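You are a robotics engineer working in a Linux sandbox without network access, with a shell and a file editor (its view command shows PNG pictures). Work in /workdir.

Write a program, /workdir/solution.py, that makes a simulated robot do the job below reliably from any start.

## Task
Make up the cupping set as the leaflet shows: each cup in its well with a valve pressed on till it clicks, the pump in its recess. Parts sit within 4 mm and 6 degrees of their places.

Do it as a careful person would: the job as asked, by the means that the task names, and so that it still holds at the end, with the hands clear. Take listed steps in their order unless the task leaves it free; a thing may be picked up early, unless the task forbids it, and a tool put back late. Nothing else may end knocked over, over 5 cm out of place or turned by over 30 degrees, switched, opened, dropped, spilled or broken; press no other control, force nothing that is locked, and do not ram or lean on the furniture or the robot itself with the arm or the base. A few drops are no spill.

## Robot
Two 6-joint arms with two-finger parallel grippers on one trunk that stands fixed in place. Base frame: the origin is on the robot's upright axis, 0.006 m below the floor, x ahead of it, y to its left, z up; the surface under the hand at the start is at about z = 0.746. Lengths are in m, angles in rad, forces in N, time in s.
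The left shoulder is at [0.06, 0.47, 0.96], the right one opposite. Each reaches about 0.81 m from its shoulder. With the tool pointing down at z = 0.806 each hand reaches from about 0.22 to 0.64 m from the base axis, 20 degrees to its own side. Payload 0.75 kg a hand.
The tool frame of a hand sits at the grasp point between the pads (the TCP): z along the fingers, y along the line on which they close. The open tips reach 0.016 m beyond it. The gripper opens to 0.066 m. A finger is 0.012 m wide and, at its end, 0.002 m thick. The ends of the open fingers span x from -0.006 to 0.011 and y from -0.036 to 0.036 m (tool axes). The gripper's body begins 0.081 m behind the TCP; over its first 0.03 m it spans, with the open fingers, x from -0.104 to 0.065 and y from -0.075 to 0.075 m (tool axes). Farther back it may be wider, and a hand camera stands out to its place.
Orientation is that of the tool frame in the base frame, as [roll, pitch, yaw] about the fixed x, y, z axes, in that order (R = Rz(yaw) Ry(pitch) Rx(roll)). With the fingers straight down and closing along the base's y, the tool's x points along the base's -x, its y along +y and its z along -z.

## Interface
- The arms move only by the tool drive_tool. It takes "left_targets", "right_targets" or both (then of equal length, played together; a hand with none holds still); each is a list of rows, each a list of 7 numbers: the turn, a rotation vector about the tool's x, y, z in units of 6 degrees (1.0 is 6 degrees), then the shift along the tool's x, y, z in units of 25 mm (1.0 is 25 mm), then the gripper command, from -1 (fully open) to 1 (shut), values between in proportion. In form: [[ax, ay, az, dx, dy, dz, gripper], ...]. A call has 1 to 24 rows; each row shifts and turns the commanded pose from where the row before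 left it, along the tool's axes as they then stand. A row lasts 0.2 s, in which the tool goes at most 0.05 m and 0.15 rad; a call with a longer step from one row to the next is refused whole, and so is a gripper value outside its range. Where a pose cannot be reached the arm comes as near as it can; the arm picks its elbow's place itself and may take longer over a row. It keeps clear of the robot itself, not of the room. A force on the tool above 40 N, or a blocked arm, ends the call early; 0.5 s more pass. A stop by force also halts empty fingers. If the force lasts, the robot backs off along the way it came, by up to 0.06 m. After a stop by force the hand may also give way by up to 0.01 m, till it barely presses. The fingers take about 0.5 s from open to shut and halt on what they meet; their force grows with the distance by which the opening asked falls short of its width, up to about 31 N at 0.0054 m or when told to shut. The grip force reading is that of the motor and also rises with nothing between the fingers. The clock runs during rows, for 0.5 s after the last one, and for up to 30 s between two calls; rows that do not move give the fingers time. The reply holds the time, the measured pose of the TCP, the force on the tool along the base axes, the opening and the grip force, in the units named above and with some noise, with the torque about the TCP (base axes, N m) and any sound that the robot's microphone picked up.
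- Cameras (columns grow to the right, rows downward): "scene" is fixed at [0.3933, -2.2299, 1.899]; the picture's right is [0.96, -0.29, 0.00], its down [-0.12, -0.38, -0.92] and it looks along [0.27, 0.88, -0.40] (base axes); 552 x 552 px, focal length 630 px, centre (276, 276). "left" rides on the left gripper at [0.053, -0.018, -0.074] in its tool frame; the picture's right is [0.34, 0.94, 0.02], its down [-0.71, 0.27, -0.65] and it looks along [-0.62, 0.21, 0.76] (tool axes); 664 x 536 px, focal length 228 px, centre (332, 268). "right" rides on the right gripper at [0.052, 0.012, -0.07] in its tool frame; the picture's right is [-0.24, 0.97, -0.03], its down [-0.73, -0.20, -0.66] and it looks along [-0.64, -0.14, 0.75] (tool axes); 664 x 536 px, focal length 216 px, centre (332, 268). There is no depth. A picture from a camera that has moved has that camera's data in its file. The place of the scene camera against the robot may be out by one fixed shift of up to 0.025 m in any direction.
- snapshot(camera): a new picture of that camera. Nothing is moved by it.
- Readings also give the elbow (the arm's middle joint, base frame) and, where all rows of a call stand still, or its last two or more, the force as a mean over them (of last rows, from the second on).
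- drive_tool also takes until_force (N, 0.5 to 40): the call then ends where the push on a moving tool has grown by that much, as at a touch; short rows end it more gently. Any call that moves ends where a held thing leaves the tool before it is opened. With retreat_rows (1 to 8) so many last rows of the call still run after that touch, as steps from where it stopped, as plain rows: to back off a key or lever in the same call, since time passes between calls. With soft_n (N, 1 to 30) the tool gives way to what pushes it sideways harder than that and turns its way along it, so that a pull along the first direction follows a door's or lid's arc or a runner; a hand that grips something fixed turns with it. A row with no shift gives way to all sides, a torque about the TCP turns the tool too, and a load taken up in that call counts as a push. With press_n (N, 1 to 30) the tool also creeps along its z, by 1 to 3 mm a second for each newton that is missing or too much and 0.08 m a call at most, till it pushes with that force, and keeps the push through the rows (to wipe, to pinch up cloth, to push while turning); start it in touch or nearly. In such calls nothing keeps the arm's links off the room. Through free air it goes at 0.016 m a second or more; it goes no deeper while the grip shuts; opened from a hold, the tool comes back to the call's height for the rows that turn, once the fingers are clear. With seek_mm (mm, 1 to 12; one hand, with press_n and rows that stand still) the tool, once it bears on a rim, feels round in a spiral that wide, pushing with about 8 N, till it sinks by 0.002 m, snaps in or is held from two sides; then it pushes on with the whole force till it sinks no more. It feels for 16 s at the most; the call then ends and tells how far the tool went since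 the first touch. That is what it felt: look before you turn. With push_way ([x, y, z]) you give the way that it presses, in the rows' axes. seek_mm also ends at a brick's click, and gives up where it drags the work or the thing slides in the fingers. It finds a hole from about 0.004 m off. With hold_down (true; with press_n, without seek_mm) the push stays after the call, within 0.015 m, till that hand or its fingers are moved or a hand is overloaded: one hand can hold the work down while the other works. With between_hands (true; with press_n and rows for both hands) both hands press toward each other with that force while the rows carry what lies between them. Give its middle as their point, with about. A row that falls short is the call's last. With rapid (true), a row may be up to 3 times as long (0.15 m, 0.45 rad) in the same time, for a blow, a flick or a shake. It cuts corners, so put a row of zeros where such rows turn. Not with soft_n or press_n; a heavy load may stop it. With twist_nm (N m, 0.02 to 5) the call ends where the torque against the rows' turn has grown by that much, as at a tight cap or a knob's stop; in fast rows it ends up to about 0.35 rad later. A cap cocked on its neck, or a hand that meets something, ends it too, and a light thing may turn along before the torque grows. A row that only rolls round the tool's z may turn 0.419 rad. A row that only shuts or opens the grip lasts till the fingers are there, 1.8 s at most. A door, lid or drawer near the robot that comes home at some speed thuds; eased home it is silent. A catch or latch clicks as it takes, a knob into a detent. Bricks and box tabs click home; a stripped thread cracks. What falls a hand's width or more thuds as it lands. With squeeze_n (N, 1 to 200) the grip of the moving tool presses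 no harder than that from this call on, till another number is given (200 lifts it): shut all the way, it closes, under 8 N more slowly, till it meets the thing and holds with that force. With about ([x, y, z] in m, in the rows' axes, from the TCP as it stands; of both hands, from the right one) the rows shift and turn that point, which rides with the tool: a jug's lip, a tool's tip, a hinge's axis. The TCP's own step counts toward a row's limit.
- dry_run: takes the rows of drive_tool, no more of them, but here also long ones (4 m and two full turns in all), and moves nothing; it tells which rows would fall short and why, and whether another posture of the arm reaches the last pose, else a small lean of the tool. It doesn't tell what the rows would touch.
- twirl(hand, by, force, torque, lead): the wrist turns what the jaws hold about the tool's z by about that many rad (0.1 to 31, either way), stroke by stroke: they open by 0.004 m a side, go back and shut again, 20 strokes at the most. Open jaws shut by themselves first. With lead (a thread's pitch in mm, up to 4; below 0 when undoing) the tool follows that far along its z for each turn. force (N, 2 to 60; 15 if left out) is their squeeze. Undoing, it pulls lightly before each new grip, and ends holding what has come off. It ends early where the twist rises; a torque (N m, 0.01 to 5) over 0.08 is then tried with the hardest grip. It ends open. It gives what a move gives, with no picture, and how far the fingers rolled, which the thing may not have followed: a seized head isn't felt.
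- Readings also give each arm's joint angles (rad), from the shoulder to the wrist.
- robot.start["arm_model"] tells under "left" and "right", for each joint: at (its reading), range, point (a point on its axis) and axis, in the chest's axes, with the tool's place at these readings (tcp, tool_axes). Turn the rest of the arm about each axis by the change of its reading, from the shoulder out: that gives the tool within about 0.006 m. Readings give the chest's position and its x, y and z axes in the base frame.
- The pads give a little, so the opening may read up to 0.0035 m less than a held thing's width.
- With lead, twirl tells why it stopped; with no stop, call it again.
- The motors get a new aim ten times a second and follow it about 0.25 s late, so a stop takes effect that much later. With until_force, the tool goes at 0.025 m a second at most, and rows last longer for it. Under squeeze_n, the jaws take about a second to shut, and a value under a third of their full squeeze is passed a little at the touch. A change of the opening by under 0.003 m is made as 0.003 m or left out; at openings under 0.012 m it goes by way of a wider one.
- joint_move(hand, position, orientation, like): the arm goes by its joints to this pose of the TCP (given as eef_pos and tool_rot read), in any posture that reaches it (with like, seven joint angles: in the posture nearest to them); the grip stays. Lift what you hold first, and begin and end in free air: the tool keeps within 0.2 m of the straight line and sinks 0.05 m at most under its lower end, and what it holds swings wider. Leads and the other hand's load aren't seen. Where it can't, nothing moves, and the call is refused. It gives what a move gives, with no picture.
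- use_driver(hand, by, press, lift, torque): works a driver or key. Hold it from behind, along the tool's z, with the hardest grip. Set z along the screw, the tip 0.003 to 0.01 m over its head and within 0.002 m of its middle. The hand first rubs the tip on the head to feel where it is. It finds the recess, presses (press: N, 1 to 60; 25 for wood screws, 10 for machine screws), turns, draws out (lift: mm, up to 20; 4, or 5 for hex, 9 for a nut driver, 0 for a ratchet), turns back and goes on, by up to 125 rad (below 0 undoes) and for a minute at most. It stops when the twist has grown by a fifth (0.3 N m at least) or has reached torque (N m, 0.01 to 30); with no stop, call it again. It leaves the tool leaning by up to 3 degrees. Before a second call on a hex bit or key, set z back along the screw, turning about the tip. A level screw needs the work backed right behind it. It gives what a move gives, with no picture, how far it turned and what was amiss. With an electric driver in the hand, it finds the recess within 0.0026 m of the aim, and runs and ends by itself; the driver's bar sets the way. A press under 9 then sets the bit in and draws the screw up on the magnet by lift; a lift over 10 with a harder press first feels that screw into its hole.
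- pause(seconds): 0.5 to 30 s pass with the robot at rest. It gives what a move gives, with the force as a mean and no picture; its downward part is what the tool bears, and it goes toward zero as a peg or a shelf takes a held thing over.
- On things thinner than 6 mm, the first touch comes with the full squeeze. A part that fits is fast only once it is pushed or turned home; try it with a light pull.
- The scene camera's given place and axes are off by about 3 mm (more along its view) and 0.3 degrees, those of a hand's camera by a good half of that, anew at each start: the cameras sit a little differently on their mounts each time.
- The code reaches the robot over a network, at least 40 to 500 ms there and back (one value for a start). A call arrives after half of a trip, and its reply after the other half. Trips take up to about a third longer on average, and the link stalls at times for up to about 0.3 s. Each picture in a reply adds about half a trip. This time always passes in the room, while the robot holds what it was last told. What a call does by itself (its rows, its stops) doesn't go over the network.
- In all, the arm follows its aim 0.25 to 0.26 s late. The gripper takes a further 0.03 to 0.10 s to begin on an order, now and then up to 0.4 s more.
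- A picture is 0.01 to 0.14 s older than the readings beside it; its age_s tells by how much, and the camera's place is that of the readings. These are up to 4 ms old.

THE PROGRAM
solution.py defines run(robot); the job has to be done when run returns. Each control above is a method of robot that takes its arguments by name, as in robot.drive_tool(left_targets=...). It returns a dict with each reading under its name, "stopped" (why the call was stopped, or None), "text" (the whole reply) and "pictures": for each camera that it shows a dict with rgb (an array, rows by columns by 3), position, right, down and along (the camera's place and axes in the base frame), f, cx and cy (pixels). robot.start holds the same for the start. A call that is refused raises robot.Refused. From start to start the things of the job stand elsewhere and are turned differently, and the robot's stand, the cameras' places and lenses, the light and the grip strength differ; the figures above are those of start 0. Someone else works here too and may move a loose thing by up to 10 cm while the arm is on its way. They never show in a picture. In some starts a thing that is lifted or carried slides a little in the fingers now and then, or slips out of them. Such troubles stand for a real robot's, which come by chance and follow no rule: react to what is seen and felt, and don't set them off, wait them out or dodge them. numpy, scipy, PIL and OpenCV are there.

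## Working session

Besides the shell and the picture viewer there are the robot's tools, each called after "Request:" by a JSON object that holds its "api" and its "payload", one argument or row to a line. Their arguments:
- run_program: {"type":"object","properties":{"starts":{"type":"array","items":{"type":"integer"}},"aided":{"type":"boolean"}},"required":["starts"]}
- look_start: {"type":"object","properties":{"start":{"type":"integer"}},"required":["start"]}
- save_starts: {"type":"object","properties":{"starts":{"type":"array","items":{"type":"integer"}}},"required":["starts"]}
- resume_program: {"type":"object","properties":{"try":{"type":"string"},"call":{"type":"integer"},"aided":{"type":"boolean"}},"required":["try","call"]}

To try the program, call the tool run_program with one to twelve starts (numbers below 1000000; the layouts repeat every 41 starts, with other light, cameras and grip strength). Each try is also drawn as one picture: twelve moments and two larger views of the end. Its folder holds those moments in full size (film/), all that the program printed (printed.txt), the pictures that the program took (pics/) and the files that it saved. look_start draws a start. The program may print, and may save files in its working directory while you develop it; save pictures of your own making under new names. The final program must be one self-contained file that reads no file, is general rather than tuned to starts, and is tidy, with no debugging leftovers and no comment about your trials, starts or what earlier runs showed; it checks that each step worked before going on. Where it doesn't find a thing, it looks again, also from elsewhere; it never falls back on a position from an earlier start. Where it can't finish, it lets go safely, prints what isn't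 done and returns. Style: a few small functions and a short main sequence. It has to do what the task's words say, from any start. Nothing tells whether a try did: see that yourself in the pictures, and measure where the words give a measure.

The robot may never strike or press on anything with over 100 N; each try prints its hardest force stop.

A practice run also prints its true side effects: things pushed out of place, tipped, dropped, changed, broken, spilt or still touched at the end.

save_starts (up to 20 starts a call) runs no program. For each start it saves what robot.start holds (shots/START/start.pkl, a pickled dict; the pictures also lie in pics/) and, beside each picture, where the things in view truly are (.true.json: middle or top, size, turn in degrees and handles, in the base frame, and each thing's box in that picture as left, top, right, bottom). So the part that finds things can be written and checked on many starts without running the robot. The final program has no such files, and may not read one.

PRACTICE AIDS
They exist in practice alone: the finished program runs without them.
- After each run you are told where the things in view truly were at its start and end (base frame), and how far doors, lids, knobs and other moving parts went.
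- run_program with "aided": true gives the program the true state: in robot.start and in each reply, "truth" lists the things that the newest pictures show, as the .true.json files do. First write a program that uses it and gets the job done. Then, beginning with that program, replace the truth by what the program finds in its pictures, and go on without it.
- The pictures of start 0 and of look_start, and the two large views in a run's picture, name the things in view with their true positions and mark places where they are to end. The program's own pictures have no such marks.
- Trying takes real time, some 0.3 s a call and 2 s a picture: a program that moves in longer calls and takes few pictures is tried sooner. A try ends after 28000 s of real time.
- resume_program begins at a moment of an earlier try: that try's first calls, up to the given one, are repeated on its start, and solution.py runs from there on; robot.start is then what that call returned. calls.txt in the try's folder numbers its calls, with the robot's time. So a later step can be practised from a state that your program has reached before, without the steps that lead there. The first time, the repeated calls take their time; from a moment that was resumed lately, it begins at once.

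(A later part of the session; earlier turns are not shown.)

```bash
cd /workdir && cat src/80_job.py
```

```text
# ---------------------------------------------------------------- handling

def pick(bench, plan, views):
    """Take a part with the planned grip, after a last look at it from above."""
    arm, part, kind = plan.arm, plan.part, plan.part.kind
    grip = inverse(squared(arm, kind, part.pose)) @ plan.pick
    bench.park(bench.other(arm))
    bench.travel(arm, arm.posture(raised(plan.pick, 0.05)))
    view = arm.look()
    refine(part, views + [view], 0.003, fresh=view)
    tool, arm.opening = squared(arm, kind, part.pose) @ grip, plan.width + PLAY
    arm.place(raised(tool, 0.012 + kind.radius), stride=0.02)
    short = arm.place(raised(tool, -0.001, 0.004 if kind in CUPS else 0), tries=4)[2]
    dbg('at pick', (arm.pose() - tool)[:3, 3] * 1000, arm.sensed('force'))
    if short > 0.006:
        raise Setback(f'the fingers do not get down beside the {kind.name}')
    if arm.bears_down():
        arm.push((arm.sensed('force')[2] - 6) * UP)
    arm.open_to(0, squeeze_n=kind.squeeze)
    dbg('shut', arm.sensed('opening'), plan.width, arm.sensed('grasp_force'))
    arm.span, part.pose = float(arm.sensed('opening')), None
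    if not min(plan.width, 2 * kind.radius) - 0.0045 < arm.span < plan.width + 0.002:
        arm.open_to(arm.span + PLAY)
        raise Setback(f'the fingers did not close on the {kind.name}')
    arm.part, arm.hold, arm.taken_at = part, inverse(grip), shift(z=0.001) @ arm.pose()
    arm.lift(0.05)


def release(arm):
    """Let go of the held part and lift the hand off it."""
    part, arm.part = arm.part, None
    part.pose = arm.pose() @ arm.hold
    arm.open_to(float(arm.sensed('opening')) + PLAY + 0.003)
    arm.lift(0.035 + part.kind.radius)
    arm.opening = FULL_OPENING


def measure_hold(arm, views, correction):
    """See how the part lies in the fingers, where it may have slid or swung."""
    kind, tool = arm.part.kind, correction @ arm.pose()
    unturned = best_fit(kind, [tool @ arm.hold], views, 0.004, (0.003, 0.003, 1e-4, 1e-4))
    swung = tool @ shift(*kind.pinch) @ turn('y', np.linspace(-0.8, 0.8, 7)) @ shift(*-kind.pinch) @ arm.hold
    slid = shift(z=np.array([-0.4, -0.8, -1.2]) * min(kind.radius, 0.02)) @ tool @ arm.hold
    turned = best_fit(kind, [*swung, *slid], views, 0.007, (0.006, 0.006, 0.3, 1e-4))
    score, pose = turned if turned[0] > max(unturned[0] + 0.06, 0.55) else unturned
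    dbg('held', [round(match(kind, pose, [v]), 2) for v in views], round(unturned[0], 2), round(turned[0], 2), (pose - tool @ arm.hold)[:3, 3] * 1000, np.degrees(turned[1] - tool @ arm.hold)[:3, 2], 'TURNED' * (pose is turned[1]))
    keep('held', kind, pose, views)
    if score < 0.35:
        raise Setback(f'the {kind.name} does not show in the fingers')
    arm.hold = inverse(tool) @ pose


def set_down(bench, arm, tool):
    """Put the held part on the table, with the tool at about this pose."""
    bench.travel(arm, arm.posture(raised(tool, 0.045)))
    arm.place(shift(z=0.015) @ tool, stride=0.02)
    if not arm.bears_down():    # as it does if the part has slid down in the fingers
        arm.place(tool, tries=1, free=False)
    dbg('set down', (arm.pose() - tool)[:3, 3] * 1000, arm.sensed('force'))
    release(arm)


def aim_at(bench, arm, seat):
    """Look at the held part and its seat with both cameras; gives the part's goal as the arm reckons."""
    views = [arm.look(), bench.other(arm).look()]
    rough, goal = views[0].pose, let_go_pose(bench, seat)
    views[1].hide_fingers(arm, inverse(arm.pose()) @ views[1].pose)
    if not register(bench, views):
        follow_holder(bench, bench.other(arm))
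        raise Setback('the holder is not where it was')
    correction = views[0].pose @ inverse(rough)
    if seat.under:
        cup = bench.part_in(seat.under)
        cup.pose = fit(cup.kind, bench.holder @ seat.under.pose, views, 0.002, (0.004, 0.002, 0.02, 1e-4))
        dbg('cup', [round(match(cup.kind, cup.pose, [v]), 2) for v in views], (cup.pose - bench.holder @ seat.under.pose)[:3, 3] * 1000)
        keep('cup', cup.kind, cup.pose, views)
        if max(match(cup.kind, cup.pose, [view]) for view in views) < 0.3:
            cup.seat = None
            raise Setback(f'{seat.under.name} has left its well')
        goal = shift(*carry(cup.pose, COLLAR * UP))
    measure_hold(arm, views, correction)
    held, goal = arm.pose() @ arm.hold, inverse(correction) @ goal
    across = carry(inverse(goal), goal[:3, 3] + held[:3, 0])
    spin = np.arctan2(across[1], across[0])
    return goal @ turn('z', np.pi * round(spin / np.pi) if seat is PUMP_SEAT else spin)


def press(arm):
    """Push the held valve down, harder and harder until it clicks, and ease off again."""
    slack = arm.command
    for _ in range(14):
        if arm.clicked() or arm.sensed('force')[2] > 33:
            break
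        arm.push(-4.5 * UP)
    dbg('pressed', _, arm.sensed('force'), arm.clicked())
    arm.drive(arm.rows(arm.command, slack, 0.01))
    arm.command = slack
    return arm.clicked()


def slide_in(bench, arm, seat):
    """Lower the held part into or onto its seat. Whenever it catches, lift it and aim anew, a little to one side."""
    def go_to(height, **options):
        return arm.place(shift(z=height) @ aim, arm.hold, seat is not PUMP_SEAT, **options)[2]

    def sinks_to(height, play):
        short = go_to(height, tries=1, stride=0.003, free=False)
        dbg('sinks', round(1000 * (short + height), 1), arm.sensed('force')[2])
        return short < play

    bench.sounds.clear()
    for attempt in range(10):
        aim = aim_at(bench, arm, seat)
        if not attempt or offset(seat.kind, arm.pose() @ arm.hold, aim)[0] > 0.004:
            go_to(seat.depth + 0.005)
            aim = aim_at(bench, arm, seat)
        aim = shift(*0.0006 * np.sqrt(attempt) * circle(8)[3 * attempt % 8]) @ aim
        go_to(seat.depth + 0.002, tries=4)
        dbg('above', (arm.pose() @ arm.hold - aim)[:3, 3] * 1000, arm.joints().round(2).tolist())
        sunk = all(map(sinks_to, (seat.depth - 0.006, 0), (0.0047, 0.006) if seat.under else (0.0035, 0.004)))
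        dbg('lowered', sunk, (arm.pose() @ arm.hold - aim)[:3, 3] * 1000, arm.sensed('force'))
        if sunk and seat.under:
            aim = aim_at(bench, arm, seat)
            dbg('offset', offset(seat.kind, arm.pose() @ arm.hold, aim) * 1000)
            sunk = offset(seat.kind, arm.pose() @ arm.hold, aim).max() < 0.0065 and press(arm)
        if sunk or arm.clicked():
            return
        dbg('CAUGHT')
        arm.lift(seat.depth + 0.005 - (arm.pose() @ arm.hold - aim)[2, 3])
    raise Setback(f'{seat.name} does not go in')


def put_in(bench, plan):
    """Carry the held part to its seat while the other hand watches, let go, and check it."""
    arm, seat, watcher = plan.arm, plan.seat, bench.other(plan.arm)
    bench.travel(arm, arm.posture(shift(z=seat.depth + 0.024) @ plan.place))
    goal = shift(z=0.005) @ plan.place @ arm.hold
    bench.view(watcher, carry(goal, seat.kind.middle * UP), 0.15 + 0.4 * seat.kind.height, 0, 0.5 if seat.under else 0.8)
    try:
        slide_in(bench, arm, seat)
    except Setback:
        if not arm.clicked():
            raise
    plan.part.seat = seat
    release(arm)
    arm.open_to(FULL_OPENING)
    views = [arm.look(), watcher.look()]
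    register(bench, views)
    confirm(bench, seat, views)


def recover(bench):
    """After a setback: raise both hands, and put back whatever one of them still holds."""
    for arm in bench.arms:
        if bench.holder is not None and arm.pose()[2, 3] < bench.table() + 0.13:
            arm.lift(0.05)
        arm.jump(arm.reading())
        arm.open_to(0 if arm.part else FULL_OPENING)
    for arm in bench.arms:
        if arm.part:
            bench.park(bench.other(arm))
            set_down(bench, arm, arm.taken_at)


# ---------------------------------------------------------------- the job

def choose_move(bench, seat):
    """The next move for a seat, as its plan, the seat of the part to take, and whether it may go there already.

    A part that has fallen into the seat comes first, and so does one that hems in the part to take.
    """
    def aside(part):
        its_seat = next(seat for seat in SEATS if seat.kind is part.kind and not bench.part_in(seat))
        return plan_move(bench, [part], its_seat, direct=False), its_seat, False

    lost = [part for part in bench.parts if part.kind is seat.kind and not part.seat and part.pose is None]
    if lost:
        seek(bench, lost, lost[0].last_seen)
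    loose, to_seat = [p for p in bench.parts if not p.seat and p.pose is not None], inverse(bench.holder @ seat.pose)
    fallen_in = [part for part in loose if seat.kind.gaps(carry(to_seat @ part.pose, part.kind.skin)).min() < 0.002]
    for part in fallen_in:
        if part.kind is not seat.kind:
            return aside(part)
    parts = fallen_in or [part for part in loose if part.kind is seat.kind]
    if not parts:
        raise Setback(f'no {seat.kind.name} is in sight')
    plan = plan_move(bench, [part for part in parts if part.failures == min(part.failures for part in parts)], seat)
    others = [(part.gaps(plan.part.middle()[None]), part) for part in loose if part is not plan.part]
    gap, neighbour = min(others, key=first, default=(1, None))
    if plan.cost > 3.5 and gap < 0.04:
        move = aside(neighbour)
        if move[0].cost + 2 * neighbour.failures < plan.cost:
            return move
    return plan, seat, True


def move_part(bench, part, seat, direct, looker):
    """Look closely at a part, then take it to its seat or to a spot on the way there."""
    bench.park(bench.other(looker))
    views = [bench.view(looker, part.middle(), 0.15 + 0.5 * part.kind.height, around, 1.1, -around) for around in (-1, 1)]
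    spot = np.r_[part.middle()[:2], carry(part.pose, part.kind.skin)[:, 2].min()]
    refine(part, views, 0.008, resting_poses(VALVE, spot, 10) if part.kind is VALVE else ())
    if part.kind in CUPS:
        check_size(bench, part, views)
    if not seat.under and sits_in(bench, part, seat):
        part.seat = seat
        return
    plan = plan_move(bench, [part], seat, direct)
    dbg('PLAN', seat.name, round(plan.cost, 2), plan.arm.side, 'final' if plan.seat else 'relay', plan.width, 'tilts', [round(np.degrees(np.arccos(-t[2, 2])) * -np.sign(t[2, 0])) for t in (plan.pick, plan.place)], plan.pick[:3, 3] * 1000, plan.place[:3, 3] * 1000)
    if plan.cost == np.inf:
        raise Setback(f'there is no way to grip the {part.kind.name}')
    pick(bench, plan, views)
    if plan.seat:
        put_in(bench, plan)
    else:
        set_down(bench, plan.arm, plan.place)
        part.moves += 1
        part.failures += part.moves > 2


def advance(bench, seat):
    """Bring a part one move nearer to a seat, or its neighbour out of its way."""
    if any(arm.part for arm in bench.arms):
        raise Setback('a hand is still full')
    bench.settle()
    plan, seat, direct = choose_move(bench, seat)
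    try:
        move_part(bench, plan.part, seat, direct, plan.arm if plan.cost < np.inf else bench.nearest(plan.part.middle()))
    except TROUBLES:
        plan.part.failures += 1
        raise


def attempt(bench, step, *arguments):
    """Take a step and tell whether it worked; if it did not, get ready for another."""
    try:
        step(bench, *arguments)
        return True
    except TROUBLES as setback:
        print(f'Setback: {setback}.')
        dbg('SETBACK', setback)
    for _ in range(4):
        with contextlib.suppress(*TROUBLES):
            recover(bench)
            break
        dbg('SETBACK in recover')
    return False


def fill(bench):
    """Fill the seats: cups, valves, pump. Those hardest to reach go first; one that gives trouble waits a turn."""
    def priority(seat):
        return SEATS.index(seat) // len(CUPS), setbacks[seat] // 2, -bench.reach(carry(bench.holder, seat.pose[:3, 3]))

    setbacks = dict.fromkeys(SEATS, 0)
    for _ in range(6 * len(SEATS)):
        waiting = [seat for seat in SEATS if not bench.part_in(seat) and setbacks[seat] < 8
                   and (not seat.under or bench.part_in(seat.under))]
        if not waiting:
            return
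        seat = min(waiting, key=priority)
        setbacks[seat] += not attempt(bench, advance, seat)


def survey(bench):
    """Find the holder, then the valves and the pump, then the cups, looking first beside the holder's ends."""
    for arm in bench.arms:
        arm.jump(PARKED)
    find_holder(bench)
    for part in bench.parts:
        part.last_seen = carry(bench.holder, [-0.32 if part.kind in CUPS else 0.33, 0, 0])
    for parts in (bench.parts[len(CUPS):], bench.parts[:len(CUPS)]):
        seek(bench, parts, parts[0].last_seen)


def inspect(bench):
    """Look the whole set over; a part that does not show in its seat counts as loose again."""
    views = []
    for arm in bench.arms:
        bench.park(bench.other(arm))
        views.append(bench.view(arm, bench.holder[:3, 3] + 0.02 * UP, 0.22, 0, 1))
    if not register(bench, views):
        follow_holder(bench, bench.arms[1])
        raise Setback('the holder is not where it was')
    for seat in [seat if bench.part_in(seat) else seat.under for seat in VALVE_SEATS] + [PUMP_SEAT]:
        if bench.part_in(seat.under or seat):
            with contextlib.suppress(Setback):
                confirm(bench, seat, views)


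def withdraw(bench):
    for arm in bench.arms:
        bench.park(arm)


def run(robot):
    bench = Bench(robot)
    if any(attempt(bench, survey) for _ in range(3)):
        for _ in range(3):
            fill(bench)
            if any(attempt(bench, inspect) for _ in range(3)) and all(map(bench.part_in, SEATS)):
                break
        any(attempt(bench, withdraw) for _ in range(3))
    undone = [seat.name for seat in SEATS if not bench.part_in(seat)]
    print('Not in place: ' + ', '.join(undone) + '.' if undone else 'The set is made up.')
```

```bash
cd /workdir && cat src/10_geometry.py src/20_arm.py
```

```text
"""Make up the cupping set: the cups into their wells, a valve pressed onto each, the pump into its recess.

Both hand cameras first look at the holder from several sides, which locates it and calibrates the arms' joints.
The parts are found by fitting their outlines to the pictures. Each is then carried to its place, by way of a
free spot where one grip cannot do it, and is measured again in the fingers and once it has been let go.
"""
import collections
import contextlib
import itertools
import operator

import cv2
import numpy as np
from scipy import ndimage
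from scipy.sparse.csgraph import dijkstra
from scipy.spatial import ConvexHull, KDTree
from scipy.spatial.transform import Rotation

UP = np.array([0., 0., 1.])
inverse = np.linalg.inv
first = operator.itemgetter(0)
chance = np.random.default_rng(0)


class Setback(Exception):
    """A step did not work out; the part has to be looked for and tried again."""


class Stall(Setback):
    """An arm could not follow its rows."""


TROUBLES = Setback, ValueError, IndexError, cv2.error    # the last three come of fits that have nothing to go by


# ---------------------------------------------------------------- geometry

def shift(x=0., y=0., z=0.):
    offset = np.stack(np.broadcast_arrays(x, y, z), -1)
    pose = np.tile(np.eye(4), offset.shape[:-1] + (1, 1))
    pose[..., :3, 3] = offset
    return pose


def turn(axis, angle):
    i, j = {'x': (1, 2), 'y': (2, 0), 'z': (0, 1)}[axis]
    pose = np.tile(np.eye(4), np.shape(angle) + (1, 1))
    pose[..., i, i] = pose[..., j, j] = np.cos(angle)
    pose[..., j, i], pose[..., i, j] = np.sin(angle), -np.sin(angle)
    return pose


def frame(position, rotation):
    pose = shift(*position)
    pose[:3, :3] = rotation
    return pose


def nudge(six):
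    """The pose for a shift and a rotation vector."""
    return frame(six[:3], cv2.Rodrigues(np.array(six[3:], float))[0])


def difference(start, end):
    """The shift and rotation vector that lead from one pose to another, in the first one's axes."""
    step = inverse(start) @ end
    return np.r_[step[:3, 3], Rotation.from_matrix(step[:3, :3]).as_rotvec()]


def carry(pose, points):
    """Points moved by a pose, or by each of a stack of poses."""
    offset = pose[:3, 3] if pose.ndim == 2 else pose[..., None, :3, 3]
    return np.asarray(points) @ np.swapaxes(pose[..., :3, :3], -1, -2) + offset


def length(vectors):
    return np.sqrt(np.square(vectors).sum(-1))


def unit(vectors):
    return vectors / np.maximum(length(vectors), 1e-12)[..., None]


def angle_between(a, b):
    return np.arccos(np.clip((unit(a) * unit(b)).sum(-1), -1, 1))


def box_gap(points, low, high):
    beyond = np.maximum(low - points, points - high)
    return length(np.maximum(beyond, 0)) + np.minimum(beyond.max(-1), 0)


def grid(*axes):
    return np.stack(np.meshgrid(*axes, indexing='ij'), -1).reshape(-1, len(axes))


def slope(function, at):
    """A function's value and its Jacobian."""
    value = function(at)
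    return value, np.array([function(at + step) - value for step in np.eye(len(at)) * 1e-6]).T / 1e-6


def robust_fit(misfit, guess, spread, noise, rounds=3):
    """Least squares that discounts outliers; each unknown is expected within its spread of zero."""
    for _ in range(rounds):
        errors, jacobian = slope(misfit, guess)
        step = np.zeros(len(guess))
        for _ in range(4):
            weighted = jacobian.T / (noise ** 2 + (errors + jacobian @ step) ** 2)
            step = -np.linalg.solve(weighted @ jacobian + np.diag(spread ** -2.),
                                    weighted @ errors + guess / spread ** 2)
        guess = guess + step
    return guess


# ---------------------------------------------------------------- the arms

ELBOW_SET, UPPER_ARM, FOREARM, HAND = 0.0596, 0.3, 0.3, 0.1998
FULL_OPENING = 0.066
JOINTS = [0, 1, 3, 4, 5, 6]
PARKED = np.array([0, -0.3, 1.9, 0, 1.45, 0])
JITTER = np.array([1.3, 1.5, 2.2, 6, 4, 6]) / 1000      # how far each joint scatters about its aim
STIFFNESS = np.array([400, 420, 420, 100, 135, 50.])    # N m per rad
# Friction leaves a joint about this far from its command after it has turned down (first row) or up its range.
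LAG = np.array([[3, 45, 13, 3, 5, 3], [-3, 5, -2, -3, -3, -3]]) / 1000


class Arm:
    """One arm, steered by its true joint angles: the readings plus the calibrated error."""

    def __init__(self, robot, side, sounds):
        model = robot.start['arm_model'][side]
        self.robot, self.side, self.reply = robot, side, robot.start
        self.base = shift(*np.round(np.add(robot.start['chest position'], model['point'][1]), 3))
        self.sign = np.array([-1, 1, 1, -1, 1, -1] if side == 'left' else [1] * 6)
        self.low, self.high = np.array(model['range'])[JOINTS].T
        self.given_mount = inverse(self.given_pose()) @ camera_pose(robot.start['pictures'][side])
        self.error, self.mount = np.zeros(6), self.given_mount
        self.command, self.opening = self.reading(), FULL_OPENING
        self.lag, self.sounds = LAG.copy(), sounds
        self.part, self.hold = None, None    # what it holds, and that part's pose in the tool
        self.span, self.taken_at = 0., None    # the opening on that part, and the tool's pose when it was taken

    def sensed(self, name):
        return np.array(self.reply[f'{self.side}_{name}'])

    def clicked(self):
        return any('snap' in sound or 'click' in sound for sound in self.sounds)

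    def bears_down(self):
        return self.sensed('force')[2] > 12

    def reading(self):
        return self.sign * self.sensed('joint angles')[JOINTS]

    def given_pose(self):
        return frame(self.sensed('eef_pos'), Rotation.from_euler('xyz', self.sensed('tool_rot')).as_matrix())

    def joints(self):
        """The true joint angles, sharpened by the tool's pose, which is read more finely."""
        rough = self.reading()
        return self.solve(self.given_pose(), rough, rounds=1) + self.error

    def pose(self):
        return self.forward(self.joints())

    def elbow(self, q):
        return self.base @ turn('z', q[..., 0]) @ turn('y', q[..., 1]) @ shift(ELBOW_SET, 0, UPPER_ARM)

    def forward(self, q):
        return (self.elbow(q) @ turn('y', q[..., 2]) @ shift(z=FOREARM) @ turn('z', q[..., 3])
                @ turn('y', q[..., 4]) @ turn('z', q[..., 5]) @ shift(z=HAND))

    def body(self, q):
        """Points all over the hand and the part in it."""
        load = [carry(self.hold, self.part.kind.skin)] if self.part else []
        return carry(self.forward(q), np.vstack([hand_points(max(self.opening, self.sensed('opening')))] + load))

    def postures(self, poses):
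        """Joint angles for many tool poses, and how awkward each is (infinite if out of reach)."""
        wrist = (inverse(self.base) @ poses @ shift(z=-HAND))[..., :3, 3]
        reach, upper = length(wrist), np.hypot(ELBOW_SET, UPPER_ARM)
        bend = np.arccos(np.clip((reach ** 2 - upper ** 2 - FOREARM ** 2) / (2 * upper * FOREARM), -1, 1))
        crook = np.arctan2(ELBOW_SET, UPPER_ARM)
        swing = np.arctan2(wrist[..., 1], wrist[..., 0])
        lean = (np.arccos(wrist[..., 2] / reach) - crook
                - np.arctan2(FOREARM * np.sin(bend), upper + FOREARM * np.cos(bend)))
        rest = turn('y', -lean - bend - crook) @ turn('z', -swing) @ poses
        twist = np.arctan(rest[..., 1, 2] / (rest[..., 0, 2] + 1e-12))
        rest = turn('z', -twist) @ rest
        pitch, roll = np.arctan2(rest[..., 0, 2], rest[..., 2, 2]), np.arctan2(rest[..., 1, 0], rest[..., 1, 1])
        q = np.stack([swing, lean, bend + crook, twist, pitch, roll], -1)
        spare = np.minimum(q - self.error - self.low, self.high - q + self.error).min(-1)
        kink = abs(pitch - self.error[4])    # a straight wrist makes the readings untrue
        margins = np.maximum(0, np.stack([0.6 - bend, bend - 2.2, 0.15 - spare, 0.4 - kink], -1))
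        cost = twist ** 2 + 0.04 * roll ** 2 + margins @ [3, 3, 3, 6]
        return q, np.where((spare > 0.02) & (lean > -0.8) & (bend > 0.2) & (bend < 2.5) & (kink > 0.2), cost, np.inf)

    def posture(self, pose):
        return self.postures(pose)[0]

    def detours(self, start, end):
        """Postures by way of which the arm may go from one to another: on the way, raised, and drawn in."""
        share, inward, rise = grid(np.linspace(0, 1, 5), [0, 0.05, 0.1, 0.18], [0, 0.02, 0.045, 0.08, 0.13, 0.22]).T
        q = start + share[:, None] * (end - start)
        tools = self.forward(q)
        rise += np.interp(share, [0, 1], tools[[0, -1], 2, 3]) - tools[:, 2, 3]
        change = (self.posture(shift(-inward * np.cos(q[:, 0]), -inward * np.sin(q[:, 0]), rise) @ tools) - q)[:, 1:3]
        q[:, 1:3] += change
        q[:, 4] -= change.sum(1) * np.cos(q[:, 3])
        folded = [np.r_[ends[0], PARKED[1:5], ends[5]] for ends in (start, end)]
        return np.vstack([q[np.isfinite(self.postures(self.forward(q))[1])], folded])

    def solve(self, goal, q=None, hold=np.eye(4), any_spin=False, rounds=12):
        """The nearest joint angles that bring a frame held in the tool to the goal."""
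        q = self.joints() if q is None else q
        weights = np.array([1, 1, 1, 0.1, 0.1, 0 if any_spin else 0.1])
        damping = np.diag([1, 1, 1, 400 if any_spin else 10, 1, 1]) * 1e-5
        for _ in range(rounds):
            error, jacobian = slope(lambda at: weights * difference(goal, self.forward(at) @ hold), q)
            step = np.linalg.solve(jacobian.T @ jacobian + damping, jacobian.T @ error)
            q = q - step / max(1, abs(step).max() / 0.15)
        return q

    def rows(self, start, end, stride, ease=()):
        """Rows for drive_tool that lead from one joint command to another; ease splits the last of them."""
        for count in itertools.count(1 + int(abs(end - start).max() / 0.15)):
            shares = np.r_[np.arange(count), count - np.array(ease), count] / count
            poses = self.forward(start + shares[:, None] * (end - start))
            steps = np.array([difference(a, b) for a, b in zip(poses, poses[1:])])
            if length(steps[:, :3]).max() < stride and length(steps[:, 3:]).max() < 0.14:
                return np.c_[steps[:, 3:] / np.radians(6), steps[:, :3] / 0.025].tolist()

    def call(self, control, **arguments):
        try:
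            self.reply = control(**arguments)
        except self.robot.Refused as refusal:
            raise Setback(str(refusal)) from None
        self.sounds.append(self.reply.get('heard') or '')
        stopped, stalled = self.reply['stopped'] or '', 'out of reach' in self.reply['text']
        if 'left the tool' in stopped:
            self.open_to(self.opening)    # gives the fingers time to close
        self.check_hold()
        if stopped or stalled:
            self.command = self.reading()
            raise Setback(stopped) if stopped else Stall(f'the {self.side} arm stalled')

    def check_hold(self):
        """If the part is gone from the fingers, note where it fell."""
        if self.part and self.sensed('opening') < 0.5 * self.span:
            lost, self.part, self.command = self.part, None, self.reading()
            lost.last_seen[:2] = self.pose()[:2, 3]
            self.open_to(self.span)
            raise Setback(f'the {lost.kind.name} slipped out of the fingers')

    def drive(self, rows, **options):
        grip = float(np.clip(1 - 2 * self.opening / FULL_OPENING, -1, 1))
        for at in range(0, len(rows), 24):
            targets = [row + [grip] for row in rows[at:at + 24]]
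            self.call(self.robot.drive_tool, **{f'{self.side}_targets': targets}, **options)

    def move(self, goal, stride=0.035, free=True):
        """Go to joint angles, each joint commanded beyond its aim by what its friction holds it back.

        A move through free air also teaches how much that is.
        """
        here = self.joints()
        moving, rising = abs(goal - here) > 0.5 * JITTER, (goal > here).astype(int)
        lead = -self.error - self.lag[rising, range(6)]
        taut, end = (np.clip(np.where(moving, q + lead, self.command), self.low + 0.003, self.high - 0.003)
                     for q in (here, goal))
        self.drive(self.rows(self.command, taut, 0.045) + self.rows(taut, end, stride, (0.45, 0.15)) + [[0] * 6])
        self.command, surprise = end, free * moving * (self.joints() - goal)
        if abs(goal[4]) < 0.5:
            surprise[[3, 5]] = (surprise[3] + surprise[5]) / 2
        if abs(surprise).max() > 0.08:
            raise Setback(f'the {self.side} arm fell short of its aim')
        if not self.bears_down():
            self.lag[rising, range(6)] += 0.9 * surprise - 0.65 * np.clip(surprise, -1.5 * JITTER, 1.5 * JITTER)
            self.lag = np.clip(self.lag, LAG - 0.03, LAG + 0.03)

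    def place(self, goal, hold=np.eye(4), any_spin=False, tries=2, stride=0.01, free=True):
        """Bring a frame held in the tool to the goal, correcting by the readings; gives what it is still off."""
        for _ in range(tries):
            self.move(self.solve(goal, hold=hold, any_spin=any_spin), stride=stride, free=free)
            off = (self.pose() @ hold - goal)[:3, 3]
            if length(off * [1, 1, 0.5]) < 0.0012 or self.bears_down():
                break
        return off

    def lift(self, height):
        self.move(self.solve(raised(self.pose(), height)), stride=0.015)

    def push(self, force):
        """Add to the push of the tool (N, base axes) by loading each joint with its share."""
        _, jacobian = slope(lambda q: carry(self.forward(q), FINGERTIP - 0.005 * UP), self.joints())
        start, self.command = self.command, self.command + jacobian.T @ force / STIFFNESS
        self.drive(self.rows(start, self.command, 0.01))

    def open_to(self, opening, **options):
        self.opening = opening
        self.drive([[0] * 6] * 3, **options)

    def jump(self, q):
        """Go to joint readings by an absolute move, after which the commanded pose is known."""
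        pose = self.forward(q)
        self.call(self.robot.joint_move, hand=self.side, position=pose[:3, 3].tolist(),
                  orientation=Rotation.from_matrix(pose[:3, :3]).as_euler('xyz').tolist(),
                  like=np.insert(self.sign * q, 2, 0).tolist())
        self.command = q

    def look(self):
        reply = self.robot.snapshot(camera=self.side)
        self.sounds.append(reply.get('heard') or '')
        return View(self, reply['pictures'][self.side])


# A finger's cross-sections in the tool frame: z, least and greatest x, inner and outer y beyond half the opening.
FINGER = np.array([[15.5, -1, 8.5, 0, 2], [7, -4, 11, 0.5, 4], [-40, -21, 25, 4, 16], [-52, -26, 32, 5, 21],
                   [-66, -26, 32, 5, 25]]) / 1000
FINGERTIP = np.array([0.0037, 0, 0.0155])


def finger_points(opening, heights):
    """The corners of both fingers at these heights, as [finger, height, corner]."""
    least, most, inner, outer = (np.interp(heights, FINGER[::-1, 0], column) for column in FINGER[::-1, 1:].T)
    return np.array([[[x, side * (opening / 2 + y), heights] for x in (least, most) for y in (inner, outer)]
                     for side in (-1, 1)]).transpose(0, 3, 1, 2)


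def box_points(low, high, step=0.018):
    points = grid(*(np.linspace(a, b, int((b - a) / step) + 2) for a, b in zip(low, high)))
    return points[((points == low) | (points == high)).any(1)]


HAND_BODY = np.vstack([box_points((-0.033, -0.075, -0.11), (0.033, 0.075, -0.075)),       # rail
                       box_points((-0.045, -0.04, -0.2), (0.045, 0.04, -0.12), 0.04),     # motor
                       box_points((-0.105, -0.026, -0.13), (-0.045, 0.026, -0.081)),      # bracket
                       box_points((0.04, -0.033, -0.11), (0.068, 0.033, -0.068))])        # camera


def hand_points(opening):
    heights = np.array([15.5, 10, 4, -4, -14, -26, -40, -52, -66]) / 1000
    corners = finger_points(opening, heights)
    return np.vstack([corners.reshape(-1, 3), corners[:, :, 1::2].mean(2).reshape(-1, 3), HAND_BODY])


TRUNK = np.array([[[-1, -1, 0], [0.172, 0.61, 0.866]],        # the left half of the slab that bears the arms
                  [[-1, 0.36, 0], [0.172, 0.58, 0.895]],      # the left arm's foot
                  [[-1, 0.405, 0], [0.125, 0.535, 1.02]]])    # the left shoulder


def trunk_gaps(points):
    return np.min([box_gap(np.where([0, 1, 0], abs(points), points), *box) for box in TRUNK], 0)


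def raised(tool, height, leeway=0.05):
    """A tool pose raised by some height and, within some leeway, taken as far from the trunk as the open hand needs."""
    tool = shift(z=height) @ tool
    return shift(np.clip(0.016 - trunk_gaps(carry(tool, hand_points(FULL_OPENING))).min(), 0, leeway)) @ tool
```

```bash
cd /workdir && cat src/30_vision.py
```

```text
# ---------------------------------------------------------------- pictures

# What each kind of surface is richer in than the things around it.
TINTS = {
    'light': lambda r, g, b: g,
    'dark': lambda r, g, b: -g,
    'wood': lambda r, g, b: 2 * r - 3 * g,
    'clear': lambda r, g, b: 800 * (b + 10) / (np.maximum(r, g) + 10),
    'red': lambda r, g, b: r - g,
    'yellow': lambda r, g, b: g - b,
    'teal': lambda r, g, b: b - r,
}


def camera_pose(picture):
    axes = Rotation.from_matrix(np.c_[picture['right'], picture['down'], picture['along']])
    return frame(picture['position'], axes.as_matrix())


class View:
    """A hand camera's picture with the camera's pose."""

    def __init__(self, arm, picture):
        self.arm, self.reading, self.given = arm, arm.reading(), camera_pose(picture)
        self.focal, self.centre = picture['f'], np.array([picture['cx'], picture['cy']]) - 0.5
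        self.image = cv2.GaussianBlur(np.asarray(picture['rgb'], np.float32), (0, 0), 0.7)
        self.pose = self.calibrated(arm.error, arm.mount)
        self.open, self.lowest = np.zeros(self.image.shape[:2], np.float32), 0
        self.open[3:-len(self.open) // 6, 3:-3] = 1
        self.hide_fingers(arm, arm.mount)

    def calibrated(self, error, mount):
        true, read = self.arm.forward(np.array([self.reading + error, self.reading]))
        return true @ inverse(read) @ self.given @ inverse(self.arm.given_mount) @ mount

    def hide_fingers(self, arm, seen_from):
        """Take an arm's fingers out of the open part of the picture, given the camera's pose in that tool's frame."""
        hand = np.zeros(self.open.shape, np.uint8)
        for finger in finger_points(float(arm.sensed('opening')), FINGER[:, 0]):
            for ends in zip(finger, finger[1:]):
                cv2.fillConvexPoly(hand, cv2.convexHull(self.project(np.vstack(ends), seen_from).astype(np.int32)), 1)
        black = cv2.dilate(hand, np.ones((25, 25))) & (self.image.max(2) < 55) & (np.ptp(self.image, axis=2) < 25)
        self.open[cv2.dilate(black, np.ones((5, 5))) | cv2.erode(hand, np.ones((15, 15))) > 0] = 0

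    def project(self, points, pose=None):
        pose = self.pose if pose is None else pose
        seen = (points - pose[:3, 3]) @ pose[:3, :3]
        return seen[..., :2] / np.maximum(seen[..., 2:], 0.003) * self.focal + self.centre

    def scale(self, point):
        """Pixels per metre at a point."""
        return self.focal / length(point - self.pose[:3, 3])

    def sample(self, pixels, layer=None):
        layer = self.image if layer is None else layer
        places = pixels.astype(np.float32).reshape(len(pixels), -1, 2)
        return cv2.remap(layer, places, None, cv2.INTER_LINEAR).reshape(pixels.shape[:-1] + layer.shape[2:])

    def shows(self, pixels):
        return self.sample(pixels, self.open) > 0.99

    def tint(self, pixels, name):
        return TINTS[name](*np.moveaxis(self.sample(pixels), -1, 0))

    def hue(self, pixels):
        """The colours of some pixels, whatever their lightness."""
        levels = np.log(self.sample(pixels) + 5)
        return levels - levels.mean(-1, keepdims=True)

    def falls(self, pixels, name):
        """How much a tint falls over two steps along rows of pixels. White may be lighter or darker than its setting."""
        if name == 'white':
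            colours = self.sample(pixels)
            return length(colours[:, :-2] - colours[:, 2:])
        tints = self.tint(pixels, name)
        return tints[:, :-2] - tints[:, 2:]

    def edges(self, outline, reach):
        """Look across each point of an outline for the place where its tint falls away.

        Gives the points whose edge was found, its pixels, their outward normals, and how many were in sight.
        """
        found, in_sight = [np.zeros((0, 7))], 0
        steps = np.arange(-reach - 1, reach + 1.01, 0.5)
        for points, normals, name in outline:
            if not len(points):
                continue
            pixels = self.project(points)
            fall = self.falls(pixels[:, None] + steps[:, None] * normals[:, None], name)
            peaks = fall[:, 1:-1] * (fall[:, 1:-1] >= fall[:, 2:]) * (fall[:, 1:-1] > fall[:, :-2])
            best, each = (peaks * np.exp(-0.5 * (steps[2:-2] / reach) ** 2)).argmax(1), range(len(points))
            before, peak, after = (fall[each, best + k] for k in range(3))
            across = steps[best + 2] + np.clip((before - after) / np.minimum(before - 2 * peak + after, -1e-6), -1, 1) / 4
            edge = pixels + across[:, None] * normals
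            visible = self.shows(pixels) & self.shows(edge)
            found.append(np.c_[points, edge, normals][visible & (peaks[each, best] > 4)])
            in_sight += visible.sum()
        return *np.split(np.vstack(found), [3, 5], axis=1), in_sight

    def misfit(self, edges, moved=np.eye(4), pose=None):
        points, pixels, normals, _ = edges
        return ((self.project(carry(moved, points), pose) - pixels) * normals).sum(1)

    def contrasts(self, outline):
        """For each point of an outline in sight, from -1 to 1, how plainly its tint falls away just there."""
        edges, values = self.edges(outline, 3), [np.zeros(0)]
        offset = np.linalg.solve(edges[2].T @ edges[2] + 8 * np.eye(2), -edges[2].T @ self.misfit(edges))
        for points, normals, name in outline:
            if len(points):
                steps = np.arange(-4, 5)[:, None] * max(1, 0.0008 * self.scale(points[0]))
                pixels = (self.project(points) + offset)[:, None] + steps * normals[:, None]
                falls = self.falls(pixels, name)
                plain = np.tanh(falls[:, 3] / 10) * np.minimum(1, 1.2 * abs(falls[:, 3]) / (abs(falls).max(1) + 1e-6))
                if name == 'red':    # wood is reddish too, but far less so
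                    plain *= np.clip(5 * self.hue(pixels[:, 2]) @ [1, -1, 0] - 1.5, 0, 1)
                values.append(plain[self.shows(pixels[:, 3:6]).all(1)])
        return np.concatenate(values)

    def agreement(self, outline, within=1.0):
        """How many points of an outline lie on an edge, and how many are in sight."""
        edges = self.edges(outline, 3)
        return np.array([(abs(self.misfit(edges)) < within).sum(), edges[3]])


# ---------------------------------------------------------------- the holder

# The holder's frame lies in the middle of its top, x along the wells from the broadest, y away from the recess.
HOLDER = np.array([0.158, 0.085, 0.022])
WELLS = np.array([[-115, 40, 29], [-45.5, 40, 26], [18, 40, 23], [75.5, 40, 20], [127, 40, 17]]) / 1000
RECESS = np.array([[-94, -60], [72, -60], [72, -74], [96, -74], [96, -14], [72, -14], [72, -28], [-94, -28]]) / 1000
DEPTH = 0.013


def along_polygon(corners, step=0.005):
    """Points along a counter-clockwise polygon in the plane z = 0, and their outward normals."""
    points, normals = [], []
    for a, b in zip(corners, np.roll(corners, -1, 0)):
        count = max(1, int(length(b - a) / step))
        points += [[*(a + (b - a) * (k + 0.5) / count), 0] for k in range(count)]
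        normals += [np.cross([*unit(b - a), 0], UP)] * count
    return np.array(points), np.array(normals)


def circle(count):
    angles = np.arange(count) * 2 * np.pi / count
    return np.c_[np.cos(angles), np.sin(angles)]


BORDER = along_polygon(HOLDER[:2] * [[-1, -1], [1, -1], [1, 1], [-1, 1]])
RIMS = [np.vstack(both) for both in zip(along_polygon(RECESS),
                                        *(along_polygon(well[:2] + 1.009 * well[2] * circle(32)) for well in WELLS))]


def inside_hollows(points):
    """How far points of the holder's frame lie inside a well or the recess, seen from above."""
    flat = points[..., None, :2]
    slots = np.minimum(flat - RECESS[[0, 2]], [[RECESS[4, 0], RECESS[6, 1]], RECESS[4]] - flat).min(-1)
    return np.maximum((WELLS[:, 2] - length(flat - WELLS[:, :2])).max(-1), slots.max(-1))


def holder_outline(view, holder):
    """The holder's edges that show from a view, as (points, outward normals in the picture, tint)."""
    eye = carry(inverse(holder), view.pose[:3, 3])
    (border, outward), (rim, wall) = BORDER, RIMS
    facing = ((eye - border) * outward).sum(1) > 0
    floor = rim - DEPTH * UP
    behind_rim = inside_hollows(rim + (rim - eye) * DEPTH / eye[2])
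    floor_shows = (inside_hollows(floor + (eye - floor) * DEPTH / (eye[2] + DEPTH)) > 0.002) & (behind_rim < -0.002)
    outline = []
    for points, normals, chosen, name in ((border, outward, ~facing, 'wood'), (border, outward, facing, 'light'),
                                          (rim, wall, behind_rim > 0.002, 'light'),
                                          (rim, wall, behind_rim < -0.002, 'dark'),
                                          (floor, wall, floor_shows, 'light')):
        points, normals = carry(holder, points[chosen]), normals[chosen] @ holder[:3, :3].T
        along = unit(view.project(points + 1e-4 * np.cross(UP, normals)) - view.project(points))
        outline.append((points, along[:, ::-1] * [-1, 1], name))
    return outline


def align(view, holder, reaches, spread):
    """Correct a view's pose by the holder's edges; gives the share of them that then fit."""
    start, change = view.pose, np.zeros(6)
    for reach in reaches:
        edges = view.edges(holder_outline(view, holder), reach)
        change = robust_fit(lambda six: view.misfit(edges, pose=start @ nudge(six)), change,
                            np.repeat(spread, 3), reach / 5, rounds=2)
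        view.pose = start @ nudge(change)
    fitting, in_sight = view.agreement(holder_outline(view, holder))
    return (length(change[:3]) < 0.12 and length(change[3:]) < 0.25) * fitting / max(in_sight, 150)


def shows_hollows(view, holder):
    """Whether the floors of the wells and the recess are plainly lighter than the top around them."""
    eye = carry(inverse(holder), view.pose[:3, 3])
    top = grid(np.arange(-0.15, 0.15, 0.004), np.arange(-0.08, 0.08, 0.004), [0])
    pixels = view.project(carry(holder, top))
    light, shown = view.tint(pixels, 'light'), view.shows(pixels)
    floors = light[shown & (np.minimum(inside_hollows(top), inside_hollows(top + (top - eye) * DEPTH / eye[2])) > 0.002)]
    wood = light[shown & (inside_hollows(top) < -0.003)]
    return min(len(floors), len(wood)) > 150 and np.percentile(floors, 50) > 1.15 * np.percentile(wood, 80)


def holder_guesses(view, height):
    """Likely (camera pose, holder pose) pairs for a view whose camera may lean some degrees from its given pose."""
    cell, start, guesses = 0.005, view.pose, []
    xs, ys, local = np.arange(0.05, 0.95, cell), np.arange(-0.75, 0.75, cell), np.arange(-38, 39) * cell
    stencils = {}
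    for yaw in np.radians(np.arange(-180, 180, 6)):
        points = carry(turn('z', -yaw), grid(local, local, [0])).reshape(len(local), len(local), 3)
        beyond = (abs(points[..., :2]) - HOLDER[:2]).max(-1)
        hollow, rim = inside_hollows(points) > 0, (beyond > 0) & (beyond < 0.02)
        top = (beyond <= 0) & ~hollow
        stencils[yaw] = (1.3 * hollow / hollow.sum() + 0.7 * rim / rim.sum() - 2 * top / top.sum()).astype(np.float32)
    for lean in grid([-0.09, 0, 0.09], [-0.09, 0, 0.09], [0]):
        pose = frame(start[:3, 3], nudge([0, 0, 0, *lean])[:3, :3] @ start[:3, :3])
        pixels = view.project(grid(xs, ys, [height]).reshape(len(xs), len(ys), 3), pose)
        light, shown = np.log(view.tint(pixels, 'light') + 30), view.shows(pixels)
        light = np.tanh(4 * (light - np.median(light[shown]) + 0.15)) * shown
        for yaw, stencil in stencils.items():
            _, score, _, (j, i) = cv2.minMaxLoc(cv2.matchTemplate(light, stencil, cv2.TM_CCORR))
            guesses.append((score, pose, shift(xs[i + 38], ys[j + 38], height) @ turn('z', yaw)))
    return [guess[1:] for guess in sorted(guesses, key=lambda guess: -guess[0])[:6]]


def sight_holder(view, expected=None):
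    """The camera's pose in the holder's frame, or None if the picture does not show the holder."""
    start, best, result = view.pose, 0.55, None
    for search in (False, True):
        if search:
            guesses = holder_guesses(view, 0.765 if expected is None else expected[2, 3])
        else:
            guesses = [] if expected is None else [(start, expected)]
        for view.pose, holder in guesses:
            share = align(view, holder, (14, 10, 7, 5, 3, 2, 2), (0.05, 0.2)) * shows_hollows(view, holder)
            if share > best:
                best, result = share, inverse(holder) @ view.pose
            if share > 0.8:
                break
        view.pose = start
        if best > 0.7:
            break
    return result


def calibrate(arms, sightings):
    """Fit the joints' errors, the cameras' mounts and the holder's pose to (view, camera in holder) pairs.

    Gives the holder's pose and which of the sightings agree with it.
    """
    view, seen_from = sightings[0]
    rough = view.pose @ inverse(seen_from)
    rough = shift(*rough[:3, 3]) @ turn('z', np.arctan2(rough[1, 0], rough[0, 0]))

    def unpack(values):
        fixes = {arm: (row[:6], nudge(row[6:]) @ arm.given_mount) for arm, row in zip(arms, values[4:].reshape(2, 12))}
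        return rough @ shift(*values[:3]) @ turn('z', values[3]), fixes

    def misfit(values):
        holder, fixes = unpack(values)
        return np.concatenate([difference(holder, view.calibrated(*fixes[view.arm]) @ inverse(seen_from))
                               / np.repeat([0.0015, 0.006], 3) / length(seen_from[:3, 3])
                               for view, seen_from in sightings])

    spread = np.r_[0.2, 0.2, 0.2, 0.5, np.tile([0.03, 0.005, 0.006, 0.08, 0.02, 0.06] + [0.0015] * 3 + [0.003] * 3, 2)]
    values = robust_fit(lambda at: misfit(at) / 30, np.zeros(28), spread * 30, 1)
    values = robust_fit(lambda at: misfit(at) / 3, values, spread * 3, 1, rounds=2)
    holder, fixes = unpack(values)
    for arm in arms:
        arm.error, arm.mount = fixes[arm]
    return holder, abs(misfit(values)).reshape(-1, 6).max(1) < 8
```

```bash
cd /workdir && cat src/40_parts.py
```

```text
# ---------------------------------------------------------------- the parts

CELL = 0.002
MAP = grid(np.arange(400) * CELL + 0.1, np.arange(900) * CELL - 0.9, [0]).reshape(400, 900, 3)


class Piece:
    """A convex piece of a part: a profile of (radius, height) in mm, swept around the part's z axis."""

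    def __init__(self, tint, profile, samples, section=circle(32)):
        profile = np.array(profile) / 1000
        self.tint, self.samples, self.ends = tint, samples, profile[[0, -1], 1]
        self.points = np.vstack([np.c_[radius * section, np.full(len(section), z)] for radius, z in profile])
        self.faces = ConvexHull(np.vstack([profile, profile * [-1, 1]])).equations

    def gaps(self, points):
        radial = np.stack([length(points[..., :2]), points[..., 2]], -1)
        return (radial @ self.faces[:, :2].T + self.faces[:, 2]).max(-1)

    def silhouette(self, view, pose):
        """Points spread along its outline, their outward normals in the picture, and the outline's corners."""
        points = carry(pose, self.points)
        pixels = view.project(points).astype(np.float32)
        hull = cv2.convexHull(pixels, returnPoints=False)[:, 0]
        hull = np.r_[hull, hull[0]]
        sides = np.diff(pixels[hull], axis=0)
        run_up = np.r_[0, np.cumsum(length(sides))]
        at = (np.arange(self.samples) + 0.5) / self.samples * run_up[-1]
        spread = np.array([np.interp(at, run_up, column) for column in points[hull].T]).T
        return spread, unit(sides[np.searchsorted(run_up, at) - 1, ::-1]) * [1, -1], pixels[hull]


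class Kind:
    """A kind of part: its pieces, the tool poses that grip it, and the turns about its axis that leave it alike."""

    def __init__(self, name, pieces, radius, heights, bite, squeeze, rolls=(0,), symmetry=36):
        self.name, self.pieces, self.squeeze = name, pieces, squeeze
        self.skin = np.vstack([piece.points[::4] for piece in pieces])
        self.radius, self.middle, self.height = radius / 1000, pieces[0].ends.mean(), self.skin[:, 2].max()
        self.pinch = FINGERTIP - bite / 1000 * UP
        self.spins = turn('z', np.arange(symmetry) * 2 * np.pi / symmetry)
        lean, roll, height = grid(np.radians(np.arange(-161, 162, 7)), np.radians(rolls), heights).T
        self.grips = turn('z', roll) @ shift(z=height / 1000) @ turn('y', np.pi - lean) @ shift(*-self.pinch)
        self.widths = np.full(len(lean), 2 * self.radius)
        in_the_way = self.gaps(carry(self.grips, HAND_BODY)).min(1) < 0.004
        self.drawbacks = np.where(in_the_way, np.inf, abs(height - np.mean(heights)) / 30)
        self.seating_drawbacks = np.cos(lean) ** 2 if symmetry == 2 else 0.5 * (lean - 0.4) ** 2

    def add_grip(self, height, attitude, bite, width, drawback=1.5):
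        """Add a makeshift grip (sizes in mm), only good for moving a part to where its sides can be got at."""
        self.grips = np.r_[self.grips, [shift(z=height / 1000) @ attitude @ shift(*bite / 1000 * UP - FINGERTIP)]]
        self.widths, self.drawbacks = np.r_[self.widths, width / 1000], np.r_[self.drawbacks, drawback]
        self.seating_drawbacks = np.r_[self.seating_drawbacks, np.inf]

    def gaps(self, points):
        return np.min([piece.gaps(points) for piece in self.pieces], 0)

    def outline(self, view, pose):
        """The pieces' outlines, without the stretches that other pieces hide."""
        eye = carry(inverse(pose), view.pose[:3, 3])[2]
        shapes = [(piece, abs(np.clip(eye, *piece.ends) - eye), *piece.silhouette(view, pose)) for piece in self.pieces]
        outline = []
        for piece, behind, points, normals, _ in shapes:
            pixels, shown = view.project(points).tolist(), points[:, 2] > view.lowest
            for other, other_behind, _, _, corners in shapes:
                if other is not piece and (other_behind < behind or other.tint == piece.tint):
                    shown &= [cv2.pointPolygonTest(corners, pixel, True) < -0.5 for pixel in pixels]
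            outline.append((points[shown], normals[shown], piece.tint))
        return outline


def cup_kind(name, rim):
    wall, arc = rim - 2, np.linspace(0, np.pi / 2, 6)
    dome = np.c_[8 + (wall - 8) * np.cos(arc), 37 + 16 * np.sin(arc)]
    pieces = [Piece('clear', [(wall, 0), *dome], 60), Piece('clear', [(rim, 0.3), (rim, 3)], 40),
              Piece('white', [(8, 51.5), (8, 54.6)], 16), Piece('white', [(4.5, 54.6), (4.5, 63), (3.9, 63.8)], 24)]
    cup = Kind(f'{name} cup', pieces, rim, heights=[30], bite=10, squeeze=14)
    for lean in np.radians(np.arange(-45, 46, 15)):
        cup.add_grip(60.5, turn('y', np.pi - lean), 3, 9)    # by its stem
    for lean in np.radians(np.r_[-165:-59:15, 60:166:15]):
        cup.add_grip(16, turn('y', np.pi - lean), 4, 2 * rim)    # near its rim, with the tips
    return cup


def valve_kind():
    pieces = [Piece('red', [(8.4, 0.3), (8.4, 14.4), (6.6, 17)], 40),
              Piece('yellow', [(3.5, 20.2), (3.5, 22.2), (2.8, 22.8)], 24)]
    valve = Kind('valve', pieces, 8.5, heights=[10], bite=5, squeeze=31)
    for side, skew in itertools.product((-90, 90), (-18, 0, 18)):
        valve.add_grip(11.3, turn('x', np.radians(side + skew)), 1 if skew else 5, 23)    # by both ends
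    for heading, lean in np.radians(grid([-150, -120, -60, -30, 30, 60, 120, 150], [-20, 20])):
        valve.add_grip(9, turn('x', np.pi / 2) @ turn('z', heading) @ turn('y', lean), 5, 23, 2)    # by two corners
    for lean in np.radians(np.r_[-150:-29:15, 30:151:15]):
        valve.add_grip(9, turn('y', np.pi - lean), 1.5, 17)    # with the very tips
    return valve


def pump_kind():
    bar = np.sign(circle(32)) * abs(circle(32)) ** 0.2 * [0.49, 1]
    pieces = [Piece('teal', [(14.8, z) for z in range(30, 147, 29)], 70), Piece('dark', [(11, 2), (11, 30)], 24),
              Piece('white', [(27.8, 169.3), (27.8, 186.8)], 40, bar)]
    return Kind('pump', pieces, 15, heights=[80, 100, 120], bite=5, squeeze=25, rolls=(-20, -10, 0, 10, 20), symmetry=2)


CUPS = [cup_kind(*sized) for sized in (('broad', 28), ('large', 25), ('medium', 22), ('small', 19), ('slim', 16))]
VALVE, PUMP = valve_kind(), pump_kind()


def fit(kind, pose, views, slack, spread=(0.03, 0.01, 0.3, 0.3)):
    """Refine a part's pose by the edges within some slack of its outlines.

    The spread tells how far the pose may be off sideways, in height, in tilt and in spin.
    """
    pivot, change = pose @ shift(z=kind.middle), np.zeros(6)
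    scales = np.array([view.scale(pivot[:3, 3]) for view in views])

    def moved(six):
        return shift(*six[:3]) @ pivot @ nudge(six * [0, 0, 0, 1, 1, 1]) @ inverse(pivot)

    for share in (1, 0.6, 0.3, 0.1, 0):
        reaches = np.round(1.5 + (0.0006 + share * slack) * scales)
        found = [(view, view.edges(kind.outline(view, moved(change) @ pose), reach))
                 for view, reach in zip(views, reaches)]
        back = inverse(moved(change))

        def misfit(six):
            step = moved(six) @ back
            return np.concatenate([view.misfit(edges, step) for view, edges in found])

        change = robust_fit(misfit, change, np.repeat(spread, [2, 1, 2, 1]) / 3, reaches.mean() / 3, 1)
    return moved(change) @ pose


def match(kind, pose, views):
    """How well the views show a part at a pose: about 0 for not at all, up to 1."""
    contrasts = np.concatenate([view.contrasts(kind.outline(view, pose)) for view in views])
    return contrasts.sum() / max(len(contrasts), 25 * len(views))


def best_fit(kind, guesses, views, slack, *spread):
    """The (match, pose) of the best fit from some guesses. With much slack, the pump is also slid along its length."""
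    options = []
    for guess, slide in itertools.product(guesses, np.arange(-3, 4) * 0.012 if kind is PUMP and slack > 0.005 else [0]):
        pose = fit(kind, guess @ shift(z=slide), views, slack, *spread)
        options.append((match(kind, pose, views) - abs(slide), pose))
    return max(options, key=first)


def likely_spots(kind, views, level):
    """The places where two or more views agree on a kind's tint, the plainest first. Near views count most."""
    points = MAP + (level + (0.032 if kind in CUPS else kind.radius - 0.003)) * UP
    size, total, weights, count = np.sqrt(kind.radius * kind.middle) / CELL, 0, 1, 0
    for view in views:
        pixels, to_eye = view.project(points), view.pose[:3, 3] - points
        shown = view.shows(pixels) & (unit(to_eye)[..., 2] > 0.4)
        tint, weight = view.tint(pixels, kind.pieces[0].tint), shown * (0.3 / length(to_eye)) ** 2
        rich = shown * np.tanh(np.maximum(tint - np.percentile(tint[shown], 70), 0) / (80 if kind in CUPS else 150))
        total += weight * (cv2.GaussianBlur(rich, (0, 0), 0.5 * size) - cv2.GaussianBlur(rich, (0, 0), 2 * size))
        weights, count = weights + weight, count + shown
    strength = cv2.GaussianBlur(total / weights * (count > 1), (0, 0), 0.3 * size)
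    peaks = (strength == ndimage.maximum_filter(strength, int(1.5 * size))) & (strength > 0.04)
    return points[peaks][np.argsort(-strength[peaks])]


def resting_poses(kind, spot, count, tilts=(90,)):
    """Ways for a part to rest on a spot: standing, if it can, and tipped over in so many directions."""
    heading, tilt = np.radians(grid(np.arange(count) * 360 / count, tilts)).T
    lying = shift(*spot + kind.radius * UP) @ turn('z', heading) @ turn('y', tilt) @ shift(z=-kind.middle)
    return list(lying) if kind is PUMP else [shift(*spot), *lying]


def identify(kinds, spot, views):
    """For each of some kinds, the (match, pose, kind) that best explains what rests on a spot."""
    def trial(kind, guesses, slack):
        return *best_fit(kind, guesses, views, slack), kind

    views = [view for view in views if view.shows(view.project(spot[None] + 0.01 * UP))]
    views = sorted(views, key=lambda view: length(view.pose[:3, 3] - spot))[:3]
    if len(views) < 2:
        return []
    found = [trial(kind, [shift(*spot)], 0.01) for kind in kinds if kind in CUPS]
    if found and max(found, key=first)[0] > 0.7:
        return found
    for kind in kinds[::2]:
        guesses = resting_poses(kind, spot, 24 if kind is PUMP else 10, (45, 90, 135) if kind in CUPS else (90,))
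        found.append(trial(kind, guesses, min(0.003 + 0.12 * kind.height, 0.018)))
    return [trial(kind, [max(found, key=first)[1]], 0.005) for kind in kinds]


class Seat:
    """Where a part belongs, in the holder's frame, and how deep it slides in to get there."""

    def __init__(self, kind, pose, depth, under=None):
        self.kind, self.pose, self.depth, self.under = kind, pose, depth, under
        self.name = f'the valve on the {under.kind.name}' if under else f'the {kind.name}'


COLLAR = 0.0546
CUP_SEATS = [Seat(cup, shift(*well[:2], -DEPTH), DEPTH) for cup, well in zip(CUPS, WELLS)]
VALVE_SEATS = [Seat(VALVE, seat.pose @ shift(z=COLLAR), 0.0095, seat) for seat in CUP_SEATS]
PUMP_SEAT = Seat(PUMP, shift(-0.0935, -0.044, 0.002) @ turn('y', np.pi / 2), 0.008)
SEATS = CUP_SEATS + VALVE_SEATS + [PUMP_SEAT]


class Part:
    """A part with its pose (None while it is in a hand or not found) and, once it is in place, its seat."""

    def __init__(self, kind):
        self.kind, self.pose, self.seat, self.last_seen = kind, None, None, None
        self.failures, self.moves = 0, 0

    def middle(self):
        return carry(self.pose, self.kind.middle * UP)

    def gaps(self, points):
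        gaps = length(points - self.middle()) - 0.7 * self.kind.height
        near = gaps < 0.03
        gaps[near] = self.kind.gaps(carry(inverse(self.pose), points[near]))
        return gaps
```

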